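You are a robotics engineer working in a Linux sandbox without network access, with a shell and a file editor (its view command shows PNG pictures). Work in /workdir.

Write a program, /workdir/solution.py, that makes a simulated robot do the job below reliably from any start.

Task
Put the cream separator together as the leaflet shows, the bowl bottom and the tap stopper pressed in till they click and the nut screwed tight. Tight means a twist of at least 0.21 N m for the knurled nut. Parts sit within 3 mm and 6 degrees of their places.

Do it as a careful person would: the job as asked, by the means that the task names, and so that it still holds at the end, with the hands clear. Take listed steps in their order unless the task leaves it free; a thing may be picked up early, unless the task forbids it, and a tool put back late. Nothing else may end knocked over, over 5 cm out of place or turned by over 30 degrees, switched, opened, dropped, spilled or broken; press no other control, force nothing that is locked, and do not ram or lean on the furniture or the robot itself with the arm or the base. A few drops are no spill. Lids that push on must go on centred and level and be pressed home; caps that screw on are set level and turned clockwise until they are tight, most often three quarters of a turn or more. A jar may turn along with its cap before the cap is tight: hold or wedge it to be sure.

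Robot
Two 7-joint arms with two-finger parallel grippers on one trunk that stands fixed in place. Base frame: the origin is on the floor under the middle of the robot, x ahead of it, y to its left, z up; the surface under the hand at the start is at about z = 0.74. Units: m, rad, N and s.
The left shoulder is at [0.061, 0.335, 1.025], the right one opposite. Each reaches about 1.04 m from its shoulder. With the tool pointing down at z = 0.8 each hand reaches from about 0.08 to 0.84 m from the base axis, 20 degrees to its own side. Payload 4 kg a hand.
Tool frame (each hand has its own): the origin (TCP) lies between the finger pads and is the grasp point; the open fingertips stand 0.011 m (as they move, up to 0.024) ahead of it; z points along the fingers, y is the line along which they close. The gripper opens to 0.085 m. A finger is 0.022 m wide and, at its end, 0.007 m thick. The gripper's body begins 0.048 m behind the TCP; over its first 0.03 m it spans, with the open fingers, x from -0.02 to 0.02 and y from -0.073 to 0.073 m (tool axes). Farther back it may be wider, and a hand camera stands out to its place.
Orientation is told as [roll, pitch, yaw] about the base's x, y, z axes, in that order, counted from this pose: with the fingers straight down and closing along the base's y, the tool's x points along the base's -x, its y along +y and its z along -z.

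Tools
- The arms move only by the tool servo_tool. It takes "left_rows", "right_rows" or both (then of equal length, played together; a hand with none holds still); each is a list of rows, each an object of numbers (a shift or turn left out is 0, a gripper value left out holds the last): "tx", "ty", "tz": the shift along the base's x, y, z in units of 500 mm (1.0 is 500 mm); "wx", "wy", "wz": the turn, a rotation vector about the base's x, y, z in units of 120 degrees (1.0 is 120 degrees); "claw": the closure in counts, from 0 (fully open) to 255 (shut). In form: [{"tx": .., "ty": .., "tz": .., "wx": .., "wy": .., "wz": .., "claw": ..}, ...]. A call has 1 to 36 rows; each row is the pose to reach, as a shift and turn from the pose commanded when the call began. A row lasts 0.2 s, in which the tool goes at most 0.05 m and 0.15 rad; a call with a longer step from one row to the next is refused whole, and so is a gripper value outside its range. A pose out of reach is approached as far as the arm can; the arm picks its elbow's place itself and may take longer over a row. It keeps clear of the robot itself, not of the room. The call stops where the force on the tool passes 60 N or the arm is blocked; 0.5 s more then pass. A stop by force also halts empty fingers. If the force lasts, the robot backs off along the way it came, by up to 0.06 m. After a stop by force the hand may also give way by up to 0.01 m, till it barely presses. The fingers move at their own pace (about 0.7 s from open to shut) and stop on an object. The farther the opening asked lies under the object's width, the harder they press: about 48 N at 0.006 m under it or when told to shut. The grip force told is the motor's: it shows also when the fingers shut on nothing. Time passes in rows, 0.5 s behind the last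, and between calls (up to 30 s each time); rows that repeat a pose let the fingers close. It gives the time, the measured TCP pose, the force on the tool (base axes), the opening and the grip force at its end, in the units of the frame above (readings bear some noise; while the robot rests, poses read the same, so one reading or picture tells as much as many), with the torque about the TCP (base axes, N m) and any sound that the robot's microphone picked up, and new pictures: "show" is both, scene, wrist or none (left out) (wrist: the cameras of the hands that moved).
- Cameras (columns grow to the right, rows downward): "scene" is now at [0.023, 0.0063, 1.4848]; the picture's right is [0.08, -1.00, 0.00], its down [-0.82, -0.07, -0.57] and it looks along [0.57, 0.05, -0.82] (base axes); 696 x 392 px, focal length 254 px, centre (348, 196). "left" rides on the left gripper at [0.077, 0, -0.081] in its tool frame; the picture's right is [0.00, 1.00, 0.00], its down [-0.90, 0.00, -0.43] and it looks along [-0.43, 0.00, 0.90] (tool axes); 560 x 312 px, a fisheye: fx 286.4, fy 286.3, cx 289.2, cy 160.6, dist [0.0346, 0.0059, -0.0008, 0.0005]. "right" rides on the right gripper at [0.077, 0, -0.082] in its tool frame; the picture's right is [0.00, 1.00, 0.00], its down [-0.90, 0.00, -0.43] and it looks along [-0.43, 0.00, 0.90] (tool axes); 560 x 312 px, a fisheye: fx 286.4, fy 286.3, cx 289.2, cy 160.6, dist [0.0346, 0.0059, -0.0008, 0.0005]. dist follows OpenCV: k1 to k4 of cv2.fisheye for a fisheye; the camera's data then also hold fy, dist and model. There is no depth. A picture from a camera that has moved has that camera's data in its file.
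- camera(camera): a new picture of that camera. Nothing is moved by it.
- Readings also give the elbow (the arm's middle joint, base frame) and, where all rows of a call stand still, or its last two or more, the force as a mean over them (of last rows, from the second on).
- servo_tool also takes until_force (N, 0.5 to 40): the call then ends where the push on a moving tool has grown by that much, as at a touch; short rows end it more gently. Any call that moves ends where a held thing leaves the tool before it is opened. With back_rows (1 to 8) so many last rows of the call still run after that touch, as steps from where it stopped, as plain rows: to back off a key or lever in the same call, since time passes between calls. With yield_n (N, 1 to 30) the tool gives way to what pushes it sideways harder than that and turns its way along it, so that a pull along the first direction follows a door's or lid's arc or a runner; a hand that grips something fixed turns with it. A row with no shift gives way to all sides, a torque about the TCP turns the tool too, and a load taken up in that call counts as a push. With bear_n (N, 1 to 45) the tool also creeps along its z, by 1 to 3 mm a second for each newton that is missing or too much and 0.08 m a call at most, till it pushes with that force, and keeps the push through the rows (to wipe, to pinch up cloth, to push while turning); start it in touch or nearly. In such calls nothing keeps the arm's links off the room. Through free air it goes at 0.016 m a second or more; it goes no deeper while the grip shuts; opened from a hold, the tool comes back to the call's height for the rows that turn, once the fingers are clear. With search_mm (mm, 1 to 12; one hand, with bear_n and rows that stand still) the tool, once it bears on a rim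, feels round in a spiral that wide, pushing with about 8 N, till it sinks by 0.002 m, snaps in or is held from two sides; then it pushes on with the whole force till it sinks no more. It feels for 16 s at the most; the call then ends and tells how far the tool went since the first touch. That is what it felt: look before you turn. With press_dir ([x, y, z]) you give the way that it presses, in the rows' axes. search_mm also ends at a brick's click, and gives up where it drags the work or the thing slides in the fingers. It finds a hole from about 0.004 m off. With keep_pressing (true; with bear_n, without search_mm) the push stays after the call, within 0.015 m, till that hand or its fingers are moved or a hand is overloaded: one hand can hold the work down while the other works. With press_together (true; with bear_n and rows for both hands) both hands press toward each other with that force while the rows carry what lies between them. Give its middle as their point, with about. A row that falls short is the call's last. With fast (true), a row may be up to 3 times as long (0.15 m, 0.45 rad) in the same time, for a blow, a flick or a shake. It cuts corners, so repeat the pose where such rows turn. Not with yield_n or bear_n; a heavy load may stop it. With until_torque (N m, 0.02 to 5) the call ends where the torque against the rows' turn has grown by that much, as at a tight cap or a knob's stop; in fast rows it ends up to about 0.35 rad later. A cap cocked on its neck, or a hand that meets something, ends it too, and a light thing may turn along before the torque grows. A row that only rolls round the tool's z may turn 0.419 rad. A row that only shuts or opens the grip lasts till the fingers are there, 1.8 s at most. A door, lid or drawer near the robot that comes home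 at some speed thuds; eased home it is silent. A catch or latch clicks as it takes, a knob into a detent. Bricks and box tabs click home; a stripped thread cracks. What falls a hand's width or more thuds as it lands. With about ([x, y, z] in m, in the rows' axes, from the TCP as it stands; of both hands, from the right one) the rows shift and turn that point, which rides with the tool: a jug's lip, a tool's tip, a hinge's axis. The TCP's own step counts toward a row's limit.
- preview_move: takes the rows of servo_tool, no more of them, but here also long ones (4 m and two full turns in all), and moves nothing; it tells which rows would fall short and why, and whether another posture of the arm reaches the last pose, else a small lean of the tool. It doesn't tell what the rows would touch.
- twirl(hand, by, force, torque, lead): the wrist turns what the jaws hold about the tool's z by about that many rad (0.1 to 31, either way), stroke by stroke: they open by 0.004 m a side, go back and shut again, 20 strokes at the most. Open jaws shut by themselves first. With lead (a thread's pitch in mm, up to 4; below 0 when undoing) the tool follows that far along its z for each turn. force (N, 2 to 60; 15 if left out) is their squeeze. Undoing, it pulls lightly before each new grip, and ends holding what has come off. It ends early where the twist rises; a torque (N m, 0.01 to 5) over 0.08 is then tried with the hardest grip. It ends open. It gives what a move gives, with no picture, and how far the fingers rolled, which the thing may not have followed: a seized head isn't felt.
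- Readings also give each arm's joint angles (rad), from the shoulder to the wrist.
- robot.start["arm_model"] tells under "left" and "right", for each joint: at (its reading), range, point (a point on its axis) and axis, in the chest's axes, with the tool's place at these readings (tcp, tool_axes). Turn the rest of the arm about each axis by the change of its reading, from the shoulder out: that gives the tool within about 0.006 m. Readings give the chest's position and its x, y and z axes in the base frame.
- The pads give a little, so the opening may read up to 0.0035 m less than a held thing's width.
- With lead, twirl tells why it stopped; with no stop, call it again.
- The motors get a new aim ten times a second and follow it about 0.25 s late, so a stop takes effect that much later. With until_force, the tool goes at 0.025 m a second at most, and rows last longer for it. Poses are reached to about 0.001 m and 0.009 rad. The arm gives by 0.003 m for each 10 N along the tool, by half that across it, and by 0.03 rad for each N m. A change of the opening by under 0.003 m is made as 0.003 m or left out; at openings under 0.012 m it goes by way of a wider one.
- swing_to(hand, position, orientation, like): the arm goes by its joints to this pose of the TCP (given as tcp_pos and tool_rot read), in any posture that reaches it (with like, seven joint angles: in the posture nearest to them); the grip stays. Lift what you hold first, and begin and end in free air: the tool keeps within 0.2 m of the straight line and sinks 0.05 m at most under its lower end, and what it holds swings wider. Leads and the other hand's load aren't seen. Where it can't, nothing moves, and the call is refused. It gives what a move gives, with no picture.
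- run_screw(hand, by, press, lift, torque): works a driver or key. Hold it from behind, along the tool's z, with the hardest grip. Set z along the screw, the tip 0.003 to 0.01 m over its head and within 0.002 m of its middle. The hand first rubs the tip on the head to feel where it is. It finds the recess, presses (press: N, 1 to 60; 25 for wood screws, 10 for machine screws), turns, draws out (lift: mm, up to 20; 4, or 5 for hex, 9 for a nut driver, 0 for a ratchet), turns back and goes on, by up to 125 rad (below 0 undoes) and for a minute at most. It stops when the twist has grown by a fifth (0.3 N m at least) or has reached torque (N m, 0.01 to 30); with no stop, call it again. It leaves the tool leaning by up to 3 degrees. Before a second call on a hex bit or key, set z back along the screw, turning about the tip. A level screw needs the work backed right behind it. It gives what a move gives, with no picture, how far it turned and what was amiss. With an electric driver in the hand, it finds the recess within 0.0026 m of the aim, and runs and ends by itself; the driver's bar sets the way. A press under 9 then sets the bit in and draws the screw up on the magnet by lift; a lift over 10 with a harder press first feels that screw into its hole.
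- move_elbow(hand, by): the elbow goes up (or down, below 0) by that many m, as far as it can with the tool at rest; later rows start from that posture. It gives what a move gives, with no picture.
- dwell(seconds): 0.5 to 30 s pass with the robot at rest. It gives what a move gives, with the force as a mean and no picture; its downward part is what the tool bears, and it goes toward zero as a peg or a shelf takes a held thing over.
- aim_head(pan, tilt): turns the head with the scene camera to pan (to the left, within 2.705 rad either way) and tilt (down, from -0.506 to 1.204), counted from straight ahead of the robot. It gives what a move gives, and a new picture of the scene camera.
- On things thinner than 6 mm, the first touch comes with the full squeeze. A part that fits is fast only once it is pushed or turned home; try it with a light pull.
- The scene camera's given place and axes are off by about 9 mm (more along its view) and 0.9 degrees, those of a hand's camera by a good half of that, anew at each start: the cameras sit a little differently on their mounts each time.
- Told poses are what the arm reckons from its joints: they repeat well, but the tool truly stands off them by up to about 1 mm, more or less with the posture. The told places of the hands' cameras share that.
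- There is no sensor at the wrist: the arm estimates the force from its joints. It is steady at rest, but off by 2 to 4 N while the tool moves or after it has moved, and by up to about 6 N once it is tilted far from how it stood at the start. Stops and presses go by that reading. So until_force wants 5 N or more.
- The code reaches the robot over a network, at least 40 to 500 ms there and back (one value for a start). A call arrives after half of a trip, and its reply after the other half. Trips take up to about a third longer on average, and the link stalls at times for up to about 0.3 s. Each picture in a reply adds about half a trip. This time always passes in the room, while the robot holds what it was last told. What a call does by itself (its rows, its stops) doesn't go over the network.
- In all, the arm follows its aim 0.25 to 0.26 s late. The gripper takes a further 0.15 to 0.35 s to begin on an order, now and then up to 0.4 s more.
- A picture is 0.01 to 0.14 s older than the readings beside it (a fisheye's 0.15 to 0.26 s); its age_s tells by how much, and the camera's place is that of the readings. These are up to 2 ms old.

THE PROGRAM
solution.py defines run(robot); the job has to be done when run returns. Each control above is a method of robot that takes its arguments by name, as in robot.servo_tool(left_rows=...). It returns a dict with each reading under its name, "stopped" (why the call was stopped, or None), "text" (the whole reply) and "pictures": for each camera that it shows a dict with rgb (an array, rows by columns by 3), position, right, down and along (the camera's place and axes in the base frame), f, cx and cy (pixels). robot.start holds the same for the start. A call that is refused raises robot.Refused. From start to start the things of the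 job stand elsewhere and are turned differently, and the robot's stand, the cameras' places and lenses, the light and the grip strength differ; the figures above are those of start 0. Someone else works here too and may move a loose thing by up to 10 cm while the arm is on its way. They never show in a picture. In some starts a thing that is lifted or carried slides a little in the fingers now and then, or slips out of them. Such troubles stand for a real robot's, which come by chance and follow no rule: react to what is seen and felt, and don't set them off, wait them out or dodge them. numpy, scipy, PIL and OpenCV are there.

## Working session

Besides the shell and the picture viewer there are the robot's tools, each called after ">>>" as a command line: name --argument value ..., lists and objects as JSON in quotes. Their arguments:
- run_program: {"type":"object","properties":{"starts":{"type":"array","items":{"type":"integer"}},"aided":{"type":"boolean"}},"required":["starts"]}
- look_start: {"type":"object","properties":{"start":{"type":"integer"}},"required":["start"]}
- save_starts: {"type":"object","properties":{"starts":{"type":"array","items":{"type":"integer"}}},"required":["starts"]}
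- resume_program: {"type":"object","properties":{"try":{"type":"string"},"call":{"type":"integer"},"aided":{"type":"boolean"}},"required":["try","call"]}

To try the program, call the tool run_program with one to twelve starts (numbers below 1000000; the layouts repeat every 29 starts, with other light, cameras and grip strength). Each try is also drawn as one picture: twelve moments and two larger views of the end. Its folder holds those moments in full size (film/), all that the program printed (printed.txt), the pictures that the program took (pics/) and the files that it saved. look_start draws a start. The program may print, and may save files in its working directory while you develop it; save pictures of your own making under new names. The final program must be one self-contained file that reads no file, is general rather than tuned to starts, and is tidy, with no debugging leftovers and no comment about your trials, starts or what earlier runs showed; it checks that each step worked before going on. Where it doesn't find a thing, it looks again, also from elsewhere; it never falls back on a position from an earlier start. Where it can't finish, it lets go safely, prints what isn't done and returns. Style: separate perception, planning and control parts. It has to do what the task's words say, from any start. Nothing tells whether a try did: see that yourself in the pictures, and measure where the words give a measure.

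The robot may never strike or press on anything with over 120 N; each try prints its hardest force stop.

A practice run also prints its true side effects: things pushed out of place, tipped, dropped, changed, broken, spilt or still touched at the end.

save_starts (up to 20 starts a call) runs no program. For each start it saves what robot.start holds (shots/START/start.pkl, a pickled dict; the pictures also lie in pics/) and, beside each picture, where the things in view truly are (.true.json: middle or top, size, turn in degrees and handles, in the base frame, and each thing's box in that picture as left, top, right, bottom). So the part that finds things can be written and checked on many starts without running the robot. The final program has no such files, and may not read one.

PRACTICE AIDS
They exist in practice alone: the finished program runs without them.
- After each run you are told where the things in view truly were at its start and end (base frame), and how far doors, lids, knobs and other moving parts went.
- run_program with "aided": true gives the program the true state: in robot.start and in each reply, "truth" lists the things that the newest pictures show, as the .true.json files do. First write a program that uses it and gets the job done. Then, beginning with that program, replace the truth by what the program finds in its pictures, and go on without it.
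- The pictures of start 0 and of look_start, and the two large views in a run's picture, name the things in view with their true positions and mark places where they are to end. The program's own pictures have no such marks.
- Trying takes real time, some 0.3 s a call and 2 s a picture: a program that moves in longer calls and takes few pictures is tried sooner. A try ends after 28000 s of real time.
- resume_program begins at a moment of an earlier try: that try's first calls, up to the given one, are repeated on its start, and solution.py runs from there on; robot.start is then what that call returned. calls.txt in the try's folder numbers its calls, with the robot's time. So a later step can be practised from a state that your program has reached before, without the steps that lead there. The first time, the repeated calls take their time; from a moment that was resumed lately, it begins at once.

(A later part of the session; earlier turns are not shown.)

```bash
cd /workdir; cat src/a_geometry.py src/b_shapes.py
```

```text
"""Assembles a hand-cranked cream separator with a two-armed robot.

The file has five parts: geometry and shapes, perception, planning, control, and the job itself.
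Lengths are in metres unless a table says millimetres.
"""
import copy
import itertools
from contextlib import suppress
from dataclasses import dataclass
from functools import cached_property, lru_cache

import cv2
import numpy as np
from scipy.linalg import block_diag
from scipy.spatial.transform import Rotation

MM = 0.001
DEG = np.pi / 180
UP = np.array([0.0, 0.0, 1.0])
HANDS = ("left", "right")


# ======================================================================================
# Geometry
# ======================================================================================

def unit(v):
    v = np.asarray(v, float)
    return v / (np.linalg.norm(v, axis=-1, keepdims=True) + 1e-12)


def turn(rotvec):
    return Rotation.from_rotvec(rotvec).as_matrix()


def rotvec_of(matrix):
    return Rotation.from_matrix(matrix).as_rotvec()


def turn_z(angle):
    c, s = np.cos(angle), np.sin(angle)
    return np.array([[c, -s, 0.0], [s, c, 0.0], [0.0, 0.0, 1.0]])


def turn_y(angle):
    c, s = np.cos(angle), np.sin(angle)
    return np.array([[c, 0.0, s], [0.0, 1.0, 0.0], [-s, 0.0, c]])


def angle_between(a, b):
    return float(np.arctan2(np.linalg.norm(np.cross(a, b)), np.dot(a, b)))


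def swing(a, b):
    """Rotation vector of the shortest turn from direction a to direction b."""
    return unit(np.cross(a, b)) * angle_between(a, b)


def wrap(angle):
    return (angle + np.pi) % (2 * np.pi) - np.pi


def heading(v):
    return float(np.arctan2(v[1], v[0]))


def level(angle):
    return np.array([np.cos(angle), np.sin(angle), 0.0])


class Pose:
    """A rigid placement: rotation R (its columns are the axes) and origin p."""

    __slots__ = ("R", "p")

    def __init__(self, p=(0.0, 0.0, 0.0), R=None):
        self.p = np.array(p, float)
        self.R = np.eye(3) if R is None else np.asarray(R, float)

    def __matmul__(self, other):
        return Pose(self.p + self.R @ other.p, self.R @ other.R)

    def inverse(self):
        return Pose(-self.R.T @ self.p, self.R.T)

    def place(self, points):
        return np.asarray(points, float) @ self.R.T + self.p

    def local(self, points):
        return (np.asarray(points, float) - self.p) @ self.R

    def shifted(self, shift):
        return Pose(self.p + shift, self.R)

    def raised(self, height):
        return self.shifted(height * UP)

    def turned(self, rotation, about):
        return Pose(about + rotation @ (self.p - about), rotation @ self.R)

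    @property
    def axis(self):
        return self.R[:, 2]

    @property
    def tilt(self):
        return angle_between(self.axis, UP)

    @property
    def yaw(self):
        return heading(self.R[:, 0])


class Lathe:
    """A solid of revolution about z.

    The outline runs counter-clockwise in the (r, z) plane, in millimetres. A third number at
    a corner tells how well that crease shows in a picture when it is not part of the contour.
    """

    def __init__(self, colour, outline, frame=None):
        table = np.array([(*corner, 0.0)[:3] for corner in outline], float)
        self.colour = colour
        self.frame = frame or Pose()
        self.start = table[:, :2] * MM
        self.crease = table[:, 2]
        self.step = np.roll(self.start, -1, axis=0) - self.start
        self.length = np.linalg.norm(self.step, axis=1)
        self.normal = np.c_[self.step[:, 1], -self.step[:, 0]] / self.length[:, None]
        self.real = (self.start[:, 0] > 0) | (self.step[:, 0] != 0)

    def distance(self, points):
        """Signed distance from points in the shape's frame to the solid."""
        q = self.frame.local(points)
        dr = np.hypot(q[..., 0], q[..., 1])[..., None] + 1e-9 - self.start[:, 0]
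        dz = q[..., 2:] - self.start[:, 1]
        sr, sz = self.step.T
        along = np.clip((dr * sr + dz * sz) / self.length ** 2, 0, 1)
        gap = np.hypot(dr - along * sr, dz - along * sz)[..., self.real].min(-1)
        crossed = ((dz < 0) != (dz < sz)) & (dr < sr * dz / np.where(sz == 0, 1, sz))
        return np.where(crossed.sum(-1) % 2 == 1, -gap, gap)

    def hides(self, points, eye):
        """Which of the points the solid hides from the eye."""
        p = self.frame.local(points)
        d = self.frame.local(eye) - p
        span = np.linalg.norm(d, axis=1, keepdims=True)
        d /= span
        r0, z0 = self.start[self.real].T
        sr, sz = self.step[self.real].T
        sz = np.where(sz == 0, 2e-5, sz)
        r_at, r_rate = r0 + sr / sz * (p[:, 2:] - z0), sr / sz * d[:, 2:]
        a = (d[:, :2] ** 2).sum(1, keepdims=True) - r_rate ** 2 + 1e-15
        b = (p[:, :2] * d[:, :2]).sum(1, keepdims=True) - r_at * r_rate
        c = (p[:, :2] ** 2).sum(1, keepdims=True) - r_at ** 2
        square = b * b - a * c
        root = np.sqrt(np.maximum(square, 0))
        hidden = np.zeros(len(p), bool)
        for s in ((-b - root) / a, (-b + root) / a):
            share = (p[:, 2:] + s * d[:, 2:] - z0) / sz
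            hidden |= ((square > 0) & (s > MM) & (s < span) & (share >= 0) & (share <= 1)).any(1)
        return hidden

    def edges(self, eye, spacing):
        """Points, tangents and weights along the creases and contours that face the eye."""
        e = self.frame.local(eye)
        corner = np.nonzero(self.start[:, 0] > 0)[0]
        count = np.clip(2 * np.pi * self.start[corner, 0] / spacing, 10, 72).astype(int)
        i = np.repeat(corner, count)
        angle = np.concatenate([(np.arange(n) + 0.37 * k) * 2 * np.pi / n for k, n in enumerate(count)])
        cos, sin = np.cos(angle), np.sin(angle)
        r, z = self.start[i].T
        sight = np.c_[e[0] * cos + e[1] * sin - r, e[2] - z]
        after, before = (sight * self.normal[i]).sum(1) > 0, (sight * self.normal[i - 1]).sum(1) > 0
        weight = np.where(after != before, 1.0, self.crease[i] * after)
        out = unit(self.normal[i] + self.normal[i - 1])
        rows = [np.c_[r * cos, r * sin, z, -sin, cos, 0 * z, out[:, 0] * cos, out[:, 0] * sin, out[:, 1],
                      weight][weight > 0]]
        for k in np.nonzero((self.normal[:, 0] > 0.05) & (self.length > 3 * MM))[0]:
            (r0, z0), (nr, nz), (tr, tz) = self.start[k], self.normal[k], self.step[k] / self.length[k]
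            cosine = (nr * r0 - nz * (e[2] - z0)) / (nr * np.hypot(e[0], e[1]) + 1e-12)
            if abs(cosine) < 0.98:
                n = int(np.clip(self.length[k] / spacing, 1, 24))
                r, z = (self.start[k] + self.step[k] * (np.arange(n)[:, None] + 0.5) / n).T
                for side in (-1, 1):
                    c, s, _ = level(heading(e) + side * np.arccos(cosine))
                    rest = np.tile([tr * c, tr * s, tz, nr * c, nr * s, nz, 1.0], (n, 1))
                    rows.append(np.c_[r * c, r * s, z, rest])
        rows = np.vstack(rows)
        R = self.frame.R
        return self.frame.place(rows[:, :3]), rows[:, 3:6] @ R.T, rows[:, 6:9] @ R.T, rows[:, 9]

    def surface(self, spacing):
        """Points spread over the surface, with their normals."""
        rows = []
        for k in np.nonzero(self.real)[0]:
            rings = max(1, round(self.length[k] / spacing))
            for j in range(rings):
                r, z = self.start[k] + self.step[k] * (j + 0.5) / rings
                n = max(3, round(2 * np.pi * r / spacing * min(1.0, self.length[k] / spacing)))
                angle = (np.arange(n) + 0.37 * (j + k)) * 2 * np.pi / n
                cos, sin, (nr, nz) = np.cos(angle), np.sin(angle), self.normal[k]
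                rows.append(np.c_[r * cos, r * sin, np.full(n, z), nr * cos, nr * sin, np.full(n, nz)])
        rows = np.vstack(rows)
        return self.frame.place(rows[:, :3]), rows[:, 3:] @ self.frame.R.T

    def corners(self, spacing):
        """Points around every circle of the outline."""
        rings = []
        for r, z in self.start:
            angle = np.linspace(0, 2 * np.pi, max(8, round(2 * np.pi * r / spacing)), endpoint=False)
            rings.append(np.c_[r * np.cos(angle), r * np.sin(angle), np.full(len(angle), z)])
        return self.frame.place(np.vstack(rings))


class Box:
    """A box between two opposite corners, given in millimetres."""

    def __init__(self, colour, low, high, frame=None, crease=0.0):
        low, high = np.array(low) * MM, np.array(high) * MM
        self.colour, self.crease = colour, crease
        self.half = np.abs(high - low) / 2
        self.frame = (frame or Pose()) @ Pose((low + high) / 2)

    def distance(self, points):
        q = np.abs(self.frame.local(points)) - self.half
        return np.linalg.norm(np.maximum(q, 0), axis=-1) + np.minimum(q.max(-1), 0)

    def hides(self, points, eye):
        p = self.frame.local(points)
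        d = self.frame.local(eye) - p + 1e-12
        a, b = (-self.half - p) / d, (self.half - p) / d
        enter, leave = np.minimum(a, b).max(1), np.maximum(a, b).min(1)
        return (enter < leave) & (leave * np.linalg.norm(d, axis=1) > MM) & (enter < 1)

    def edges(self, eye, spacing):
        e, axes, rows = self.frame.local(eye), np.eye(3), [np.zeros((0, 10))]
        for k, si, sj in itertools.product(range(3), (-1, 1), (-1, 1)):
            i, j = (k + 1) % 3, (k + 2) % 3
            facing = int(si * e[i] > self.half[i]) + int(sj * e[j] > self.half[j])
            weight = (0.0, 1.0, self.crease)[facing]
            if weight:
                n = int(np.clip(2 * self.half[k] / spacing, 1, 40))
                out = si * axes[i] + sj * axes[j]
                points = (out + axes[k] * ((2 * np.arange(n)[:, None] + 1) / n - 1)) * self.half
                rows.append(np.c_[points, np.tile([*axes[k], *unit(out), weight], (n, 1))])
        rows = np.vstack(rows)
        R = self.frame.R
        return self.frame.place(rows[:, :3]), rows[:, 3:6] @ R.T, rows[:, 6:9] @ R.T, rows[:, 9]

    def surface(self, spacing):
        counts = np.maximum(1, np.round(2 * self.half / spacing)).astype(int)
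        ticks = [(2 * np.arange(n) + 1) / n - 1 for n in counts]
        points, normals = [], []
        for k, side in itertools.product(range(3), (-1, 1)):
            grid = np.array(list(itertools.product(*[[side] if i == k else ticks[i] for i in range(3)])))
            points.append(grid * self.half)
            normals.append(np.tile(side * np.eye(3)[k], (len(grid), 1)))
        return self.frame.place(np.vstack(points)), np.vstack(normals) @ self.frame.R.T

    def corners(self, spacing):
        """Points along the twelve edges."""
        ticks = [np.linspace(-1, 1, max(2, int(np.ceil(2 * h / spacing)) + 1)) for h in self.half]
        grid = np.array(list(itertools.product(*ticks)))
        return self.frame.place(grid[(np.abs(grid) == 1).sum(1) >= 2] * self.half)


class Shape:
    """The union of solids. Those in `plain` take up room but are not matched in pictures."""

    def __init__(self, solids, plain=(), symmetric=True):
        self.seen, self.solids, self.symmetric = list(solids), [*solids, *plain], symmetric
        rough = np.vstack([s.corners(5 * MM) for s in self.solids])
        self.low, self.high = rough.min(0), rough.max(0)
        self.centre = (self.low + self.high) / 2
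        self.radius = np.linalg.norm(rough - self.centre, axis=1).max()
        self.hull = np.vstack([s.corners(np.clip(self.radius / 12, 3 * MM, 12 * MM)) for s in self.solids])
        self.spacing = float(np.clip(self.radius / 12, 2 * MM, 12 * MM))
        skins = [s.surface(1.5 * self.spacing) for s in self.seen]
        self.skin = np.vstack([points for points, _ in skins])
        self.skin_normal = np.vstack([normals for _, normals in skins])
        self.skin_colour = np.concatenate([[s.colour] * len(points) for s, (points, _) in zip(self.seen, skins)])

    @cached_property
    def body(self):
        """The shape without what sticks out from it sideways."""
        return self if self.symmetric else Shape(self.seen[:1])

    @cached_property
    def dense(self):
        """Points all over the surface, at most 2 mm apart."""
        return np.vstack([points for s in self.solids for points in (s.surface(2 * MM)[0], s.corners(2 * MM))])

    def distance(self, points):
        return np.min([s.distance(points) for s in self.solids], axis=0)

    def hides(self, points, eye):
        return np.any([s.hides(points, eye) for s in self.solids], axis=0)

    def edges(self, eye, spacing=None):
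        """Visible edge points with their tangents, outward directions, weights and colours."""
        parts = [s.edges(eye, spacing or self.spacing) for s in self.seen]
        colour = np.concatenate([np.full(len(part[0]), s.colour) for s, part in zip(self.seen, parts)])
        points, tangents, out, weight = (np.concatenate(column) for column in zip(*parts))
        keep = ~self.hides(points + 0.2 * MM * out, eye)
        return points[keep], tangents[keep], out[keep], weight[keep], colour[keep]

    def visible_skin(self, eye, most=120):
        facing = np.nonzero((unit(eye - self.skin) * self.skin_normal).sum(1) > 0.3)[0]
        facing = facing[::len(facing) // most + 1]
        facing = facing[~self.hides(self.skin[facing] + 0.3 * MM * self.skin_normal[facing], eye)]
        return self.skin[facing], self.skin_colour[facing]


@dataclass(eq=False)
class Thing:
    """A shape at a place."""

    name: str
    shape: Shape
    pose: Pose
    score: float = 0.0

    @property
    def centre(self):
        return self.pose.place(self.shape.centre)

    def at(self, pose):
        return Thing(self.name, self.shape, pose)

    def distance(self, points):
        return self.shape.distance(self.pose.local(points))

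    def hides(self, points, eye):
        to_centre, rays = self.centre - eye, unit(points - eye)
        near = np.linalg.norm(np.cross(rays, to_centre), axis=1) < self.shape.radius
        hidden = np.zeros(len(points), bool)
        if near.any():
            hidden[near] = self.shape.hides(self.pose.local(points[near]), self.pose.local(eye))
        return hidden


def hidden_by(things, points, eye):
    return np.any([np.zeros(len(points), bool), *(thing.hides(points, eye) for thing in things)], axis=0)


# ======================================================================================
# Shapes of the parts, the fixtures and the gripper (millimetres)
# ======================================================================================

TEAL, WOOD, RED, ORANGE, YELLOW, BRASS, BLUE, WHITE, STEEL, BLACK, DARK = range(11)


def rod(colour, radius, start, end):
    start, end = np.array(start, float), np.array(end, float)
    length = np.linalg.norm(end - start)
    return Lathe(colour, [(0, 0), (radius, 0), (radius, length), (0, length)],
                 Pose(start * MM, turn(swing(UP, end - start))))


DISC_PEGS = list(itertools.product((-132, -44), (90, 0, -90)))
NECKED_PEG = (44, 0)

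SHAPES = {
    "bowl bottom": Shape([
        Lathe(STEEL, [(0, 11), (5.3, 11), (5.3, 1.9), (7.2, 0, .5), (37, 0, .6), (37, 10, .6), (30.2, 10),
                      (30.2, 12, .3), (28.5, 14, .6), (6.3, 14), (6.3, 75, .5), (6.6, 75.2), (6.6, 87.5), (4.8, 90, .6), (0, 90)])]),
    "rubber ring": Shape([Lathe(RED, [(30.7, 0), (36.1, 0), (35.9, 5.4), (30.6, 5.6)])]),
    "milk distributor": Shape([
        Lathe(BRASS, [(7.2, 2), (9.3, 0), (27, 0), (27, 1.4), (14, 16.8, .3), (10.4, 16.8), (10.4, 48, .6),
                      (9, 50), (7.1, 50, .8)])]),
    "cone disc": Shape([
        Lathe(STEEL, [(11, 15.4), (13.5, 14.8), (27.4, 0), (28, 1.7), (14.6, 16.5, .8), (10.9, 16.7, .8)])]),
    "necked disc": Shape([
        Lathe(BLUE, [(10.7, 15.8), (13.5, 14.6), (27.2, 0), (28, 1.3), (14.3, 15.7), (14.4, 28.2, .3),
                     (10.9, 28.6, .6)])]),
    "bowl hood": Shape([
        Lathe(STEEL, [(7, 59), (16, 57), (16, 47), (32, 29), (32, 0, .5), (35.9, 0, .5), (36, 30.7, .6),
                      (19.4, 48.1, .4), (19.6, 61.5, .8), (7, 61.5, 1)])]),
    "knurled nut": Shape([Lathe(BRASS, [(6.9, 2), (8.6, 0, 1), (15.7, 0, .6), (16.1, 13, .6), (6.9, 13, 1)])]),
    "skim milk spout": Shape([
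        Lathe(WHITE, [(27.7, 63.8), (51, 36), (50.6, 0), (54, 0), (54, 6), (58.5, 6.2), (58.8, 67.9, .3),
                      (54.9, 67.4, .4), (55.5, 37), (27.6, 67, .3)]),
        rod(WHITE, 8, (57, 0, 46), (127.3, 0, 36))], symmetric=False),
    "cream spout": Shape([
        Lathe(YELLOW, [(23.2, 20), (51, 8), (51, 0), (54, 0), (54, 6), (58.3, 6), (58.7, 35.7, .3), (55, 35, .4),
                       (55, 10), (22.5, 23, .3)]),
        rod(YELLOW, 8, (57, 0, 20), (117, 0, 12))], symmetric=False),
    "float chamber": Shape([
        Lathe(STEEL, [(3.6, 7), (51, 7), (50.5, 0), (54, 0), (54, 6), (58, 6), (58.8, 39.8, .5), (56.2, 38.5, .6),
                      (55.4, 26, .4), (28.5, 14.4, .4), (27.2, 10.7, .3), (3.4, 11, 1)])]),
    "milk float": Shape([
        Lathe(ORANGE, [(0, 0), (23, 0), (24.8, 3), (25, 10.6), (22.4, 14.2, .2), (6.6, 15), (6, 24.2, .3),
                       (0, 24.2)])]),
    "milk tank": Shape([
        Lathe(STEEL, [(0, 4), (51, 4), (50.5, 0), (54, 0), (54, 6), (57.2, 6), (84.2, 38.6, .4), (87.6, 92.6, .6),
                      (86.2, 92.5, .6), (83, 39.2, .4), (57, 8.4, .4), (0, 8.4)]),
        Lathe(BRASS, [(6.8, 8.4), (12.4, 8.4, .6), (12.6, 25.6, .5), (7.9, 26.4, .5), (6.8, 24)])]),
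    "tap stopper": Shape([
        Lathe(WHITE, [(0, 0.4), (4.4, 0.4), (5.9, 3), (6, 88.3), (0, 88.3)]),
        Lathe(DARK, [(0, 88.3), (12.6, 88.3), (12.6, 104), (0, 104)])]),
    "base": Shape([
        Lathe(RED, [(0, 10), (59, 10), (46.2, 29.6), (45.8, 64.8), (60.4, 79), (61, 97.4, .3), (55.2, 95.9, .6),
                    (55, 89.5, .2), (0, 89.5)]),
        Box(RED, (-74.1, -69, 2), (74.1, 69, 9.2))],
        plain=[rod(RED, 18, (40, 0, 58), (76, 0, 58)), rod(STEEL, 7, (76, 0, 58), (89, 0, 58)),
               rod(STEEL, 5, (83, 0, 58), (83, 48, 78)), rod(WOOD, 10, (88, 48, 78), (135, 48, 78)),
               rod(STEEL, 5, (0, 0, 88), (0, 0, 100))], symmetric=False),
    "board": Shape(
        [Box(WOOD, (-171.8, -129.3, 0.8), (171.8, 129.3, 10))],
        plain=[rod(WOOD, 16, (132, -90, 10), (132, -90, 40)),
               Box(WOOD, (5, -79, 10), (83, -71, 20)), Box(WOOD, (5, -109, 10), (83, -101, 20)),
               *(rod(WOOD, 9, (x, y, 10), (x, y, 36)) for x, y in (*DISC_PEGS, NECKED_PEG))], symmetric=False),
    "leaflet": Shape(
        [Box(WHITE, (0, -214, 0), (4, 214, 315), Pose(R=turn_y(29 * DEG)))],
        plain=[Box(WHITE, (x, -214, 0), (200, 214, 1.7 * x)) for x in (20, 50, 90, 150)], symmetric=False),
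}

PAD_LENGTH = 37.5 * MM
MAX_GAP = 85 * MM


def fingertip(gap):
    """How far the fingertips stand ahead of the TCP at an opening; they swing on 56.7 mm links."""
    return np.sqrt(56.7 ** 2 - (37 - (MAX_GAP - gap) / MM / 2) ** 2) * MM - 32.3 * MM


def finger_pads(gap):
    half, tip = gap / 2 / MM, fingertip(gap) / MM
    return [Box(BLACK, (-11, side * (half + 0.2), tip - PAD_LENGTH / MM), (11, side * (half + 6.6), tip), crease=0.7)
            for side in (-1, 1)]


def finger_links(gap):
    """The backs of the fingers and the links that carry them."""
    half, tip = gap / 2 / MM, fingertip(gap) / MM
    solids = []
    for side in (-1, 1):
        solids.append(Box(BLACK, (-9.5, side * (half + 6), tip - 40), (9.5, side * (half + 14), tip - 6)))
        for width, start, end in ((19.5, (half + 7, tip - 45), (12.7, -81)),
                                  (15, (half + 7, tip - 43), (half + 26, tip - 50)),
                                  (15, (half + 26, tip - 50), (63 + half / 14, tip - 97))):
            start, end = (np.array([0, side * y, z]) for y, z in (start, end))
            frame = Pose(start * MM, turn(swing(UP, end - start)))
            solids.append(Box(BLACK, (-width, -6, -5), (width, 6, np.linalg.norm(end - start) + 5), frame))
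    return solids


HAND_BODY = [
    Box(BLACK, (-16, -26, -100), (16, 26, -48)),
    Box(BLACK, (-20, -42, -100), (20, 42, -66)),
    rod(BLACK, 39, (0, 0, -150), (0, 0, -98)),
    Box(BLACK, (-56, -19, -124), (-27, 19, -81)),
    Box(BLACK, (63, -16, -118), (101, 16, -81)),
    Box(WHITE, (35, -46, -165), (86, 46, -123)),
    rod(WHITE, 48, (0, 0, -350), (0, 0, -150)),
]
```

```bash
cd /workdir; cat src/c_camera.py src/d_tracking.py
```

```text
# ======================================================================================
# Perception: pictures, and fitting shapes to the edges in them
# ======================================================================================

COLOUR_WINDOWS = {  # hue in degrees, saturation, value
    TEAL: ((148, 205), (0.14, 2), (0.12, 2)),
    WOOD: ((26, 64), (0.2, 0.64), (0.3, 2)),
    RED: ((-20, 17), (0.2, 2), (0.14, 2)),
    ORANGE: ((17, 38), (0.38, 2), (0.35, 2)),
    YELLOW: ((39, 60), (0.35, 2), (0.25, 2)),
    BRASS: ((35, 80), (0.25, 2), (0.12, 2)),
    BLUE: ((208, 245), (0.3, 2), (0.2, 2)),
    WHITE: ((-99, 399), (-1, 0.25), (0.42, 2)),
    STEEL: ((-99, 399), (-1, 0.22), (0.2, 2)),
    BLACK: ((-99, 399), (-1, 2), (-1, 0.27)),
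    DARK: ((-99, 399), (-1, 0.35), (-1, 0.46)),
}
DIRECTIONS = 8


class View:
    """One picture of a hand camera, with the tool's pose and the camera's mount on the tool."""

    def __init__(self, picture, tool, mount, gap):
        self.rgb = np.ascontiguousarray(picture["rgb"]).astype(np.float32)
        self.focal = np.array([picture["f"], picture.get("fy", picture["f"])])
        self.middle = np.array([picture["cx"], picture["cy"]])
        self.distortion = np.array(picture["dist"], float)
        self.size = np.array(self.rgb.shape[1::-1])
        self.tool, self.mount, self.gap = tool, mount, gap

    @property
    def camera(self):
        return self.tool @ self.mount

    def _bend(self, angle):
        k, square = self.distortion, angle * angle
        return 1 + square * (k[0] + square * (k[1] + square * (k[2] + square * k[3])))

    def project(self, points):
        q = self.camera.local(points)
        off_axis = np.hypot(q[..., 0], q[..., 1]) + 1e-12
        angle = np.minimum(np.arctan2(off_axis, q[..., 2]), 1.6)
        return self.middle + self.focal * q[..., :2] * (angle * self._bend(angle) / off_axis)[..., None]

    def slopes(self, points):
        """Pixels of the points, and how they change with each world coordinate (n x 2 x 3)."""
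        pixels = self.project(points[:, None] + 1e-5 * np.vstack([np.zeros(3), np.eye(3)]))
        return pixels[:, 0], (pixels[:, 1:] - pixels[:, :1]).transpose(0, 2, 1) / 1e-5

    def rays(self, pixels):
        q = (np.asarray(pixels, float) - self.middle) / self.focal
        bent = np.linalg.norm(q, axis=-1, keepdims=True) + 1e-12
        angle = bent
        for _ in range(6):
            angle = bent / self._bend(angle)
        return np.concatenate([q / bent * np.sin(angle), np.cos(angle)], -1) @ self.camera.R.T

    def at_height(self, pixels, height):
        eye, rays = self.camera.p, self.rays(pixels)
        return eye + rays * ((height - eye[2]) / np.minimum(rays[..., 2:], -1e-3))

    @cached_property
    def open_mask(self):
        """Pixels that the hand's own fingers do not cover."""
        mask = np.ones(self.size[::-1], np.uint8)
        for solid in finger_pads(self.gap) + finger_links(self.gap):
            outline = cv2.convexHull(self.project(self.tool.place(solid.corners(0.02))).astype(np.float32))
            cv2.fillConvexPoly(mask, np.round(outline).astype(np.int32), 0)
        return cv2.erode(mask, np.ones((7, 7), np.uint8), borderValue=0) > 0

    @cached_property
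    def colours(self):
        """How well each pixel fits each colour, from 0 to 1 (colours x rows x columns)."""
        hue, saturation, value = cv2.split(cv2.cvtColor(cv2.GaussianBlur(self.rgb, (0, 0), 0.6) / 255,
                                                        cv2.COLOR_RGB2HSV))
        channels, soft = (np.where(hue > 300, hue - 360, hue), saturation, value), (8, 0.1, 0.12)
        return np.array([np.prod([np.clip(np.minimum(c - low, high - c) / width + 0.5, 0, 1)
                                  for c, (low, high), width in zip(channels, COLOUR_WINDOWS[colour], soft)], axis=0)
                         for colour in range(len(COLOUR_WINDOWS))], np.float16)

    @cached_property
    def edge_maps(self):
        """How near each pixel is to an edge of each direction, from 0 to 1."""
        smooth = cv2.GaussianBlur(self.rgb, (0, 0), 0.7)
        gx, gy = (cv2.Sobel(smooth, cv2.CV_32F, *order, scale=1 / 8) for order in ((1, 0), (0, 1)))
        cos, sin = (gx * gx - gy * gy).sum(2), 2 * (gx * gy).sum(2)
        energy = np.hypot(cos, sin) + 1e-6
        strength = energy / (energy + 0.6 * (smooth.mean(2) + 30))
        maps = []
        for angle in np.arange(DIRECTIONS) * 2 * np.pi / DIRECTIONS:
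            agreement = np.clip((cos * np.cos(angle) + sin * np.sin(angle)) / energy * 1.6 - 0.6, 0, 1)
            maps.append(cv2.GaussianBlur(cv2.dilate((strength * agreement).astype(np.float32), None), (0, 0), 0.8))
        return np.array(maps, np.float16)

    def masked(self, hidden):
        """The same view with some more pixels counted as covered."""
        view = copy.copy(self)
        view.colours, view.edge_maps, view.open_mask = self.colours, self.edge_maps, self.open_mask & ~hidden
        return view

    def index(self, pixels):
        """Row and column of the nearest pixels; what lies outside goes to the border."""
        column, row = np.moveaxis(np.clip(np.round(pixels), 0, self.size - 1).astype(np.intp), -1, 0)
        return row, column

    def shows(self, pixels):
        return self.open_mask[self.index(pixels)]

    def sample(self, pixels):
        pixels = pixels.astype(np.float32)
        return cv2.remap(self.rgb, pixels[..., 0], pixels[..., 1], cv2.INTER_LINEAR, borderMode=cv2.BORDER_REPLICATE)


@dataclass
class Matches:
    """Edge points of a shape, each with the way to the picture's nearest edge."""

    points: np.ndarray
    slope: np.ndarray
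    miss: np.ndarray
    strength: np.ndarray
    weight: np.ndarray

    def rows(self, about):
        """How the miss shrinks with a shift and a turn of the shape."""
        return np.c_[self.slope, np.cross(self.points - about, self.slope)]

    def trust(self, reach):
        return self.weight * self.strength / (1 + (self.miss / max(0.6, reach / 3)) ** 2)


def match_edges(view, thing, reach, others=(), by_colour=False, behind_fingers=True):
    """Looks across each visible edge of the thing, up to `reach` pixels, for an edge in the picture.

    By colour, only a step from the thing's own colour to another counts: coarse, but hard to mistake.
    """
    eye, pose = view.camera.p, thing.pose
    points, tangents, out, weight, colour = thing.shape.edges(pose.local(eye))
    points, tangents, out = pose.place(points), tangents @ pose.R.T, out @ pose.R.T
    pixels, slopes = view.slopes(points)
    keep = view.shows(pixels) if behind_fingers else np.all((pixels > 3) & (pixels < view.size - 4), axis=1)
    if by_colour:
        keep &= weight == 1
    keep &= ~hidden_by(others, points, eye)
    if not keep.any():
        return Matches(np.zeros((0, 3)), np.zeros((0, 3)), *np.zeros((3, 0)))
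    points, pixels, slopes, weight = points[keep], pixels[keep], slopes[keep], weight[keep]
    along = np.einsum("nij,nj->ni", slopes, tangents[keep])
    weight = weight * np.clip(np.linalg.norm(along, axis=1) * thing.shape.spacing / 3, 0, 1)
    along = unit(along)
    across = np.c_[along[:, 1], -along[:, 0]]
    across *= np.where(np.einsum("ni,nij,nj->n", across, slopes, out[keep]) < 0, -1, 1)[:, None]
    offsets = np.arange(-reach - 1, reach + 1.01, 0.5)
    line = pixels[:, None] + offsets[:, None] * across[:, None]
    if by_colour:
        inside, outside = (sum(view.colours[(colour[keep, None], *view.index(line + k * side * across[:, None]))]
                               .astype(np.float32) for k in (0.7, 1.7, 2.7)) / 3 for side in (-1, 1))
        contrast = 40 * np.maximum(inside - outside, 0)[:, 1:-1] ** 2
    else:
        profile = sum(view.sample(line + k * along[:, None]) for k in (-1.2, 0, 1.2)) / 3
        brightness = profile.mean((1, 2))[:, None]
        contrast = np.linalg.norm(profile[:, 2:] - profile[:, :-2], axis=2) * np.sqrt(130 / (brightness + 30))
    left, middle, right = contrast[:, :-2], contrast[:, 1:-1], contrast[:, 2:]
    offsets = offsets[2:-2]
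    strength = middle ** 2 / (middle ** 2 + 14 ** 2)
    merit = (middle >= left) * (middle >= right) * strength * middle ** 0.3 * np.exp(-(offsets / reach) ** 2)
    row, best = np.arange(len(points)), merit.argmax(1)
    left, middle, right = left[row, best], middle[row, best], right[row, best]
    miss = offsets[best] + 0.25 * np.clip((right - left) / (2 * middle - left - right + 1e-6), -1, 1)
    return Matches(points, np.einsum("ni,nij->nj", across, slopes), miss,
                   strength[row, best] * (merit[row, best] > 0), weight)


def stiffness(shift, twist, axes=np.eye(3), pivot=np.zeros(3)):
    """Information matrix of a pose that is known to these deviations along and about the axes.

    The shift is that of a pivot, which is given from the shape's centre.
    """
    matrix, lever = np.zeros((6, 6)), np.eye(6)
    for block, deviation in ((slice(0, 3), shift), (slice(3, 6), twist)):
        matrix[block, block] = axes @ np.diag(np.broadcast_to(deviation, 3) ** -2.0) @ axes.T
    lever[:3, 3:] = np.cross(pivot, np.eye(3))
    return lever.T @ matrix @ lever


def nudged(pose, step, about):
    return pose.turned(turn(step[3:]), about).shifted(step[:3])


def offset_of(pose, reference, point):
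    """The shift (of a point of the shape) and the turn that lead from the reference to the pose."""
    return np.r_[pose.place(point) - reference.place(point), rotvec_of(pose.R @ reference.R.T)]


EDGE_NOISE = 1.5
SIZE_DOUBT = 0.008


def fit(thing, views, prior, reaches=(6, 4, 3, 2, 2), others=(), anchor=None, by_colour=False):
    """Moves the thing so that its edges lie on those in the views, held back by the prior.

    Its size is left in some doubt, so that a slightly wrong outline does not tell the distance.
    """
    anchor, centre = anchor or thing.pose, thing.shape.centre
    thing = thing.at(thing.pose)
    for reach in reaches:
        about = thing.centre
        matrix = block_diag(prior, SIZE_DOUBT ** -2)
        vector = np.r_[-prior @ offset_of(thing.pose, anchor, centre), 0]
        for view in views:
            matches = match_edges(view, thing, reach, others, by_colour)
            rows = np.c_[matches.rows(about), (matches.slope * (matches.points - about)).sum(1)]
            trust = matches.trust(reach) / EDGE_NOISE ** 2
            matrix += rows.T @ (rows * trust[:, None])
            vector += rows.T @ (trust * matches.miss)
        thing.pose = nudged(thing.pose, np.linalg.solve(matrix, vector)[:6], about)
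    return thing


def edge_support(thing, views, others=()):
    """How many of the thing's edge points the views bear out, and how many are visible."""
    found = total = 0.0
    for view in views:
        matches = match_edges(view, thing, 2.5, others)
        found += (matches.weight * matches.strength * np.exp(-(matches.miss / 1.5) ** 2)).sum()
        total += matches.weight.sum()
    return found, total


def calibrate(mount, views, things, priors, finger_views, reaches=(24, 16, 12, 9, 7, 5, 5, 3, 2, 2, 2)):
    """Adjusts a camera's mount, in place, along with the things that its views show.

    The fingers tie the camera to the tool; things seen from several sides do the rest.
    """
    anchors, told = [thing.pose for thing in things], Pose(mount.p, mount.R)
    blocks = [slice(6 * k, 6 * k + 6) for k in range(1 + len(things) + len(views))]
    wobble = np.zeros((len(views), 6))
    for reach in reaches:
        matrix, vector = np.zeros((blocks[-1].stop,) * 2), np.zeros(blocks[-1].stop)

        def hold(block, information, offset):
            matrix[block, block] += information
            vector[block] -= information @ offset

        def mount_rows(view, matches):
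            return -matches.rows(view.camera.p) @ np.kron(np.eye(2), view.tool.R)

        def add(rows, matches, scale=1.0):
            trust = scale * matches.trust(reach) / EDGE_NOISE ** 2
            matrix[:] += rows.T @ (rows * trust[:, None])
            vector[:] += rows.T @ (trust * matches.miss)

        hold(blocks[0], stiffness(5 * MM, 0.01), offset_of(mount, told, np.zeros(3)))
        for block, thing, prior, anchor in zip(blocks[1:], things, priors, anchors):
            hold(block, prior, offset_of(thing.pose, anchor, thing.shape.centre))
        for view in finger_views:
            fingers = Thing("fingers", Shape(finger_pads(view.gap), plain=finger_links(view.gap)), view.tool)
            fingers.shape.spacing = 1.5 * MM
            matches = match_edges(view, fingers, reach, by_colour=reach > 4, behind_fingers=False)
            rows = np.zeros((len(matches.miss), len(vector)))
            rows[:, blocks[0]] = mount_rows(view, matches)
            add(rows, matches, 0.15 / len(finger_views))
        for k, view in enumerate(views):
            own = blocks[1 + len(things) + k]
            hold(own, stiffness(0.3 * MM, 0.001), wobble[k])
            told_tool, view.tool = view.tool, nudged(view.tool, wobble[k], view.tool.p)
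            for block, thing in zip(blocks[1:], things):
                matches = match_edges(view, thing, reach, [t for t in things if t is not thing], reach > 4)
                rows = np.zeros((len(matches.miss), len(vector)))
                rows[:, blocks[0]] = mount_rows(view, matches)
                rows[:, block] = matches.rows(thing.centre)
                rows[:, own] = -matches.rows(view.tool.p)
                add(rows, matches)
            view.tool = told_tool
        step = np.linalg.solve(matrix, vector).reshape(-1, 6)
        moved = nudged(mount, step[0], mount.p)
        mount.p, mount.R = moved.p, moved.R
        for thing, change in zip(things, step[1:]):
            thing.pose = nudged(thing.pose, change, thing.centre)
        wobble += step[1 + len(things):]
        for view in (*views, *finger_views):
            vars(view).pop("open_mask", None)
    return wobble


# ======================================================================================
# Perception: keeping track of the parts
# ======================================================================================

PLAIN = 0.62  # the score from which no better fit is looked for
SURE = 0.42  # the score from which a fit counts as a find
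CHANCE = 0.34  # the score that a wrong fit may reach in clutter
BOARD_PLACES = {"cone disc": [(*peg, 21.5) for peg in DISC_PEGS], "necked disc": [(*NECKED_PEG, 21.5)],
                "rubber ring": [(44, -90, 20)]}
RESTING_TILTS = {  # in the order in which the parts are searched for: the most telling first
    "milk tank": (0,), "skim milk spout": (0,), "cream spout": (0,), "float chamber": (0,), "bowl hood": (0, 12),
    "milk distributor": (0, 20), "milk float": (0,), "tap stopper": (87, 78, 99), "bowl bottom": (111, 117, 105),
    "knurled nut": (0,), "necked disc": (0,), "rubber ring": (0,), "cone disc": (0,)}


def all_tilts(name):
    return range(0, 91 if name == "rubber ring" else 181, 10 if SHAPES[name].radius > 0.045 else 15)


def alike(a, b, distance, angle):
    return a.name == b.name and np.linalg.norm(a.centre - b.centre) < distance and angle_between(
        a.pose.axis, b.pose.axis) < angle


def fit_resting(thing, views, others, spread=3 * MM):
    """Fits a part that lies somewhere: level on the table or the board, if the views allow that."""
    free = judge(fit(thing, views, stiffness(spread, 20 * spread), others=others), views, others)
    floors = TABLE + MM * np.array([0, 10, *(z for *_, z in BOARD_PLACES.get(thing.name, ()))])
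    floor = floors[np.abs(floors - free.pose.p[2]).argmin()]
    if free.pose.tilt > 8 * DEG or abs(floor - free.pose.p[2]) > 4 * MM:
        return free
    flat = thing.at(Pose([*free.pose.p[:2], floor], turn_z(free.pose.yaw)))
    flat = fit(flat, views, stiffness((spread, spread, 0.2 * MM), (0.002, 0.002, 0.1)), (4, 3, 2, 2), others)
    return flat if judge(flat, views, others).score > 0.92 * free.score else free


def fit_fallen(thing, views, others):
    """Fits a part that may lie in any way: near its first estimate, or the other way up."""
    poses = [thing.pose]
    if thing.shape.symmetric and thing.name != "rubber ring":
        poses.append(thing.pose.turned(turn(np.pi * thing.pose.R[:, 0]), thing.centre))
    starts = [pose.raised(rise * MM) for pose in poses for rise in (0, -6, 6)]
    rough = [fit(thing.at(pose), views, stiffness(6 * MM, 0.15), (12, 8, 6), others) for pose in starts]
    return max((fit_resting(found, views, others) for found in rough), key=lambda found: found.score)


def fit_held(grasped, view, others):
    """Finds a part in the fingers: where it was grasped or, if the view says so, where it has slid to.

    Poses are taken and given in the tool's frame. Returns the part and whether it has slid.
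    """
    tool = view.tool
    expected = grasped.at(tool @ grasped.pose)
    down = -UP + tool.R[:, 1] * tool.R[2, 1]
    edge_count = edge_support(expected, [view], others)[1] + 5

    def attempt(pose, shift, pivot, reaches):
        prior = stiffness((shift, 0.5 * MM, shift), (0.03, pivot, 0.02), tool.R, tool.p - expected.centre)
        thing = fit(grasped.at(pose), [view], prior, reaches, others)
        found, total = edge_support(thing, [view], others)
        thing.score = CHANCE + (found - CHANCE * (total + 5)) / edge_count
        return thing

    def slipped(slide, pivot):
        guess = expected.pose.turned(turn(tool.R[:, 1] * pivot * DEG), tool.p).shifted(slide * MM * down)
        thing = attempt(guess, 2 * MM, 0.08, (10, 7, 5, 3, 2, 2))
        thing.score -= min(0.004 * slide + 0.002 * abs(pivot), 0.1)
        return thing

    best = steady = attempt(expected.pose, 0.35 * MM, 0.015, (7, 5, 3, 2, 2))
    for slides, pivots in (((0, 4, 8), (0, -9, 9, -20, 20)), ((0, 7, 14, 22), (0, -30, 30, -45, 45, -60, 60))):
        rival = max((slipped(*pair) for pair in itertools.product(slides, pivots)), key=lambda thing: thing.score)
        if rival.score > max(steady.score + 0.1, best.score, CHANCE):
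            best = rival
        if best.score > SURE:
            break
    best.pose = tool.inverse() @ best.pose
    return best, best is not steady


def fit_seated(thing, views, others):
    """Finds a part that was put on its seat: there, or caught somewhere above or beside it."""
    shifts = [rise * UP for rise in (0, -4, 4, 8, 12, 17)] + [6 * level(angle) + 2 * UP for angle in range(6)]
    best = None
    for shift in shifts:
        found = fit(thing.at(thing.pose.shifted(shift * MM)), views, stiffness(2 * MM, 0.05), others=others)
        judge(found, views, others).score -= 0.05 * shift.any()
        best = found if best is None or found.score > best.score else best
    return best


class Scene:
    """The fixtures and the parts, as they were last seen.

    Parts are `loose`, `mounted`, or `missing` from where they were. `misses` are where fingers closed on nothing.
    """

    def __init__(self, base, views):
        self.base, self.table = base, table_top(views)
        flat = stiffness((0.02, 0.02, MM), (0.001, 0.001, 0.1))
        board = fit(find_fixture("board", views, np.arange(0, 360, 4) * DEG), views, flat, (8, 5, 3), [base],
                    by_colour=True)
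        self.board = fit(board, views, flat, (3, 2, 2), [base])
        self.leaflet = find_fixture("leaflet", views, np.arange(-46, 47, 2) * DEG)
        self.loose, self.mounted, self.missing, self.misses = [], [], [], []
        for name, places in BOARD_PLACES.items():
            for place in places:
                expected = Thing(name, SHAPES[name], Pose(self.board.pose.place(np.multiply(place, MM))))
                found = fit_resting(expected, views, [base], 2 * MM)
                self.loose += [found] * (found.score > CHANCE)
        for name, tilts in RESTING_TILTS.items():
            if sum(thing.name == name for thing in self.loose) < len(BOARD_PLACES.get(name, [name])):
                found = self.search(name, views, OpenGround, self.table, tilts)
                if found and found.score > SURE:
                    self.loose.append(fit_resting(found, views, self.around(found)))

    @property
    def things(self):
        return [self.base, self.board, self.leaflet, *self.mounted, *self.loose]

    def around(self, thing):
        """What may hide the thing. The board lies under the parts and hides none of them."""
        return [other for other in self.things if other is not thing and other is not self.board
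                and np.linalg.norm(other.centre - thing.centre) < other.shape.radius + thing.shape.radius + 0.15]

    def is_new(self, thing):
        return not (any(alike(thing, other, 2.5 * MM, 10 * DEG) for other in self.things)
                    or sum(alike(thing, other, 5 * MM, 15 * DEG) for other in self.misses) > 1)

    def search(self, name, views, ground, region, tilts):
        """The likeliest pose of a part in a region, on one kind of ground, or None."""
        return search(name, views, self.things, ground(views, self.things, region), tilts, self.is_new)

    def bears_out(self, thing, views):
        """Whether the views show the thing by edges that no other thing explains."""
        others = self.around(thing)
        fresh = judge(thing.at(thing.pose), [without_edges(view, others) for view in views], others)
        return min(thing.score, 1.25 * fresh.score) > SURE and self.is_new(thing)

    def confirm(self, thing, views, latest):
        """Brings a loose thing's pose up to date. It counts as missing if the latest views show that it has gone."""
        others = self.around(thing)
        found = fit_resting(thing, views, others)
        if judge(found, latest, others).score > CHANCE:
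            thing.pose, thing.score = found.pose, found.score
        elif edge_support(thing, latest, others)[1] > 40 * len(latest):
            self.lose(thing)

    def lose(self, thing):
        self.loose.remove(thing)
        self.missing.append(thing)
```

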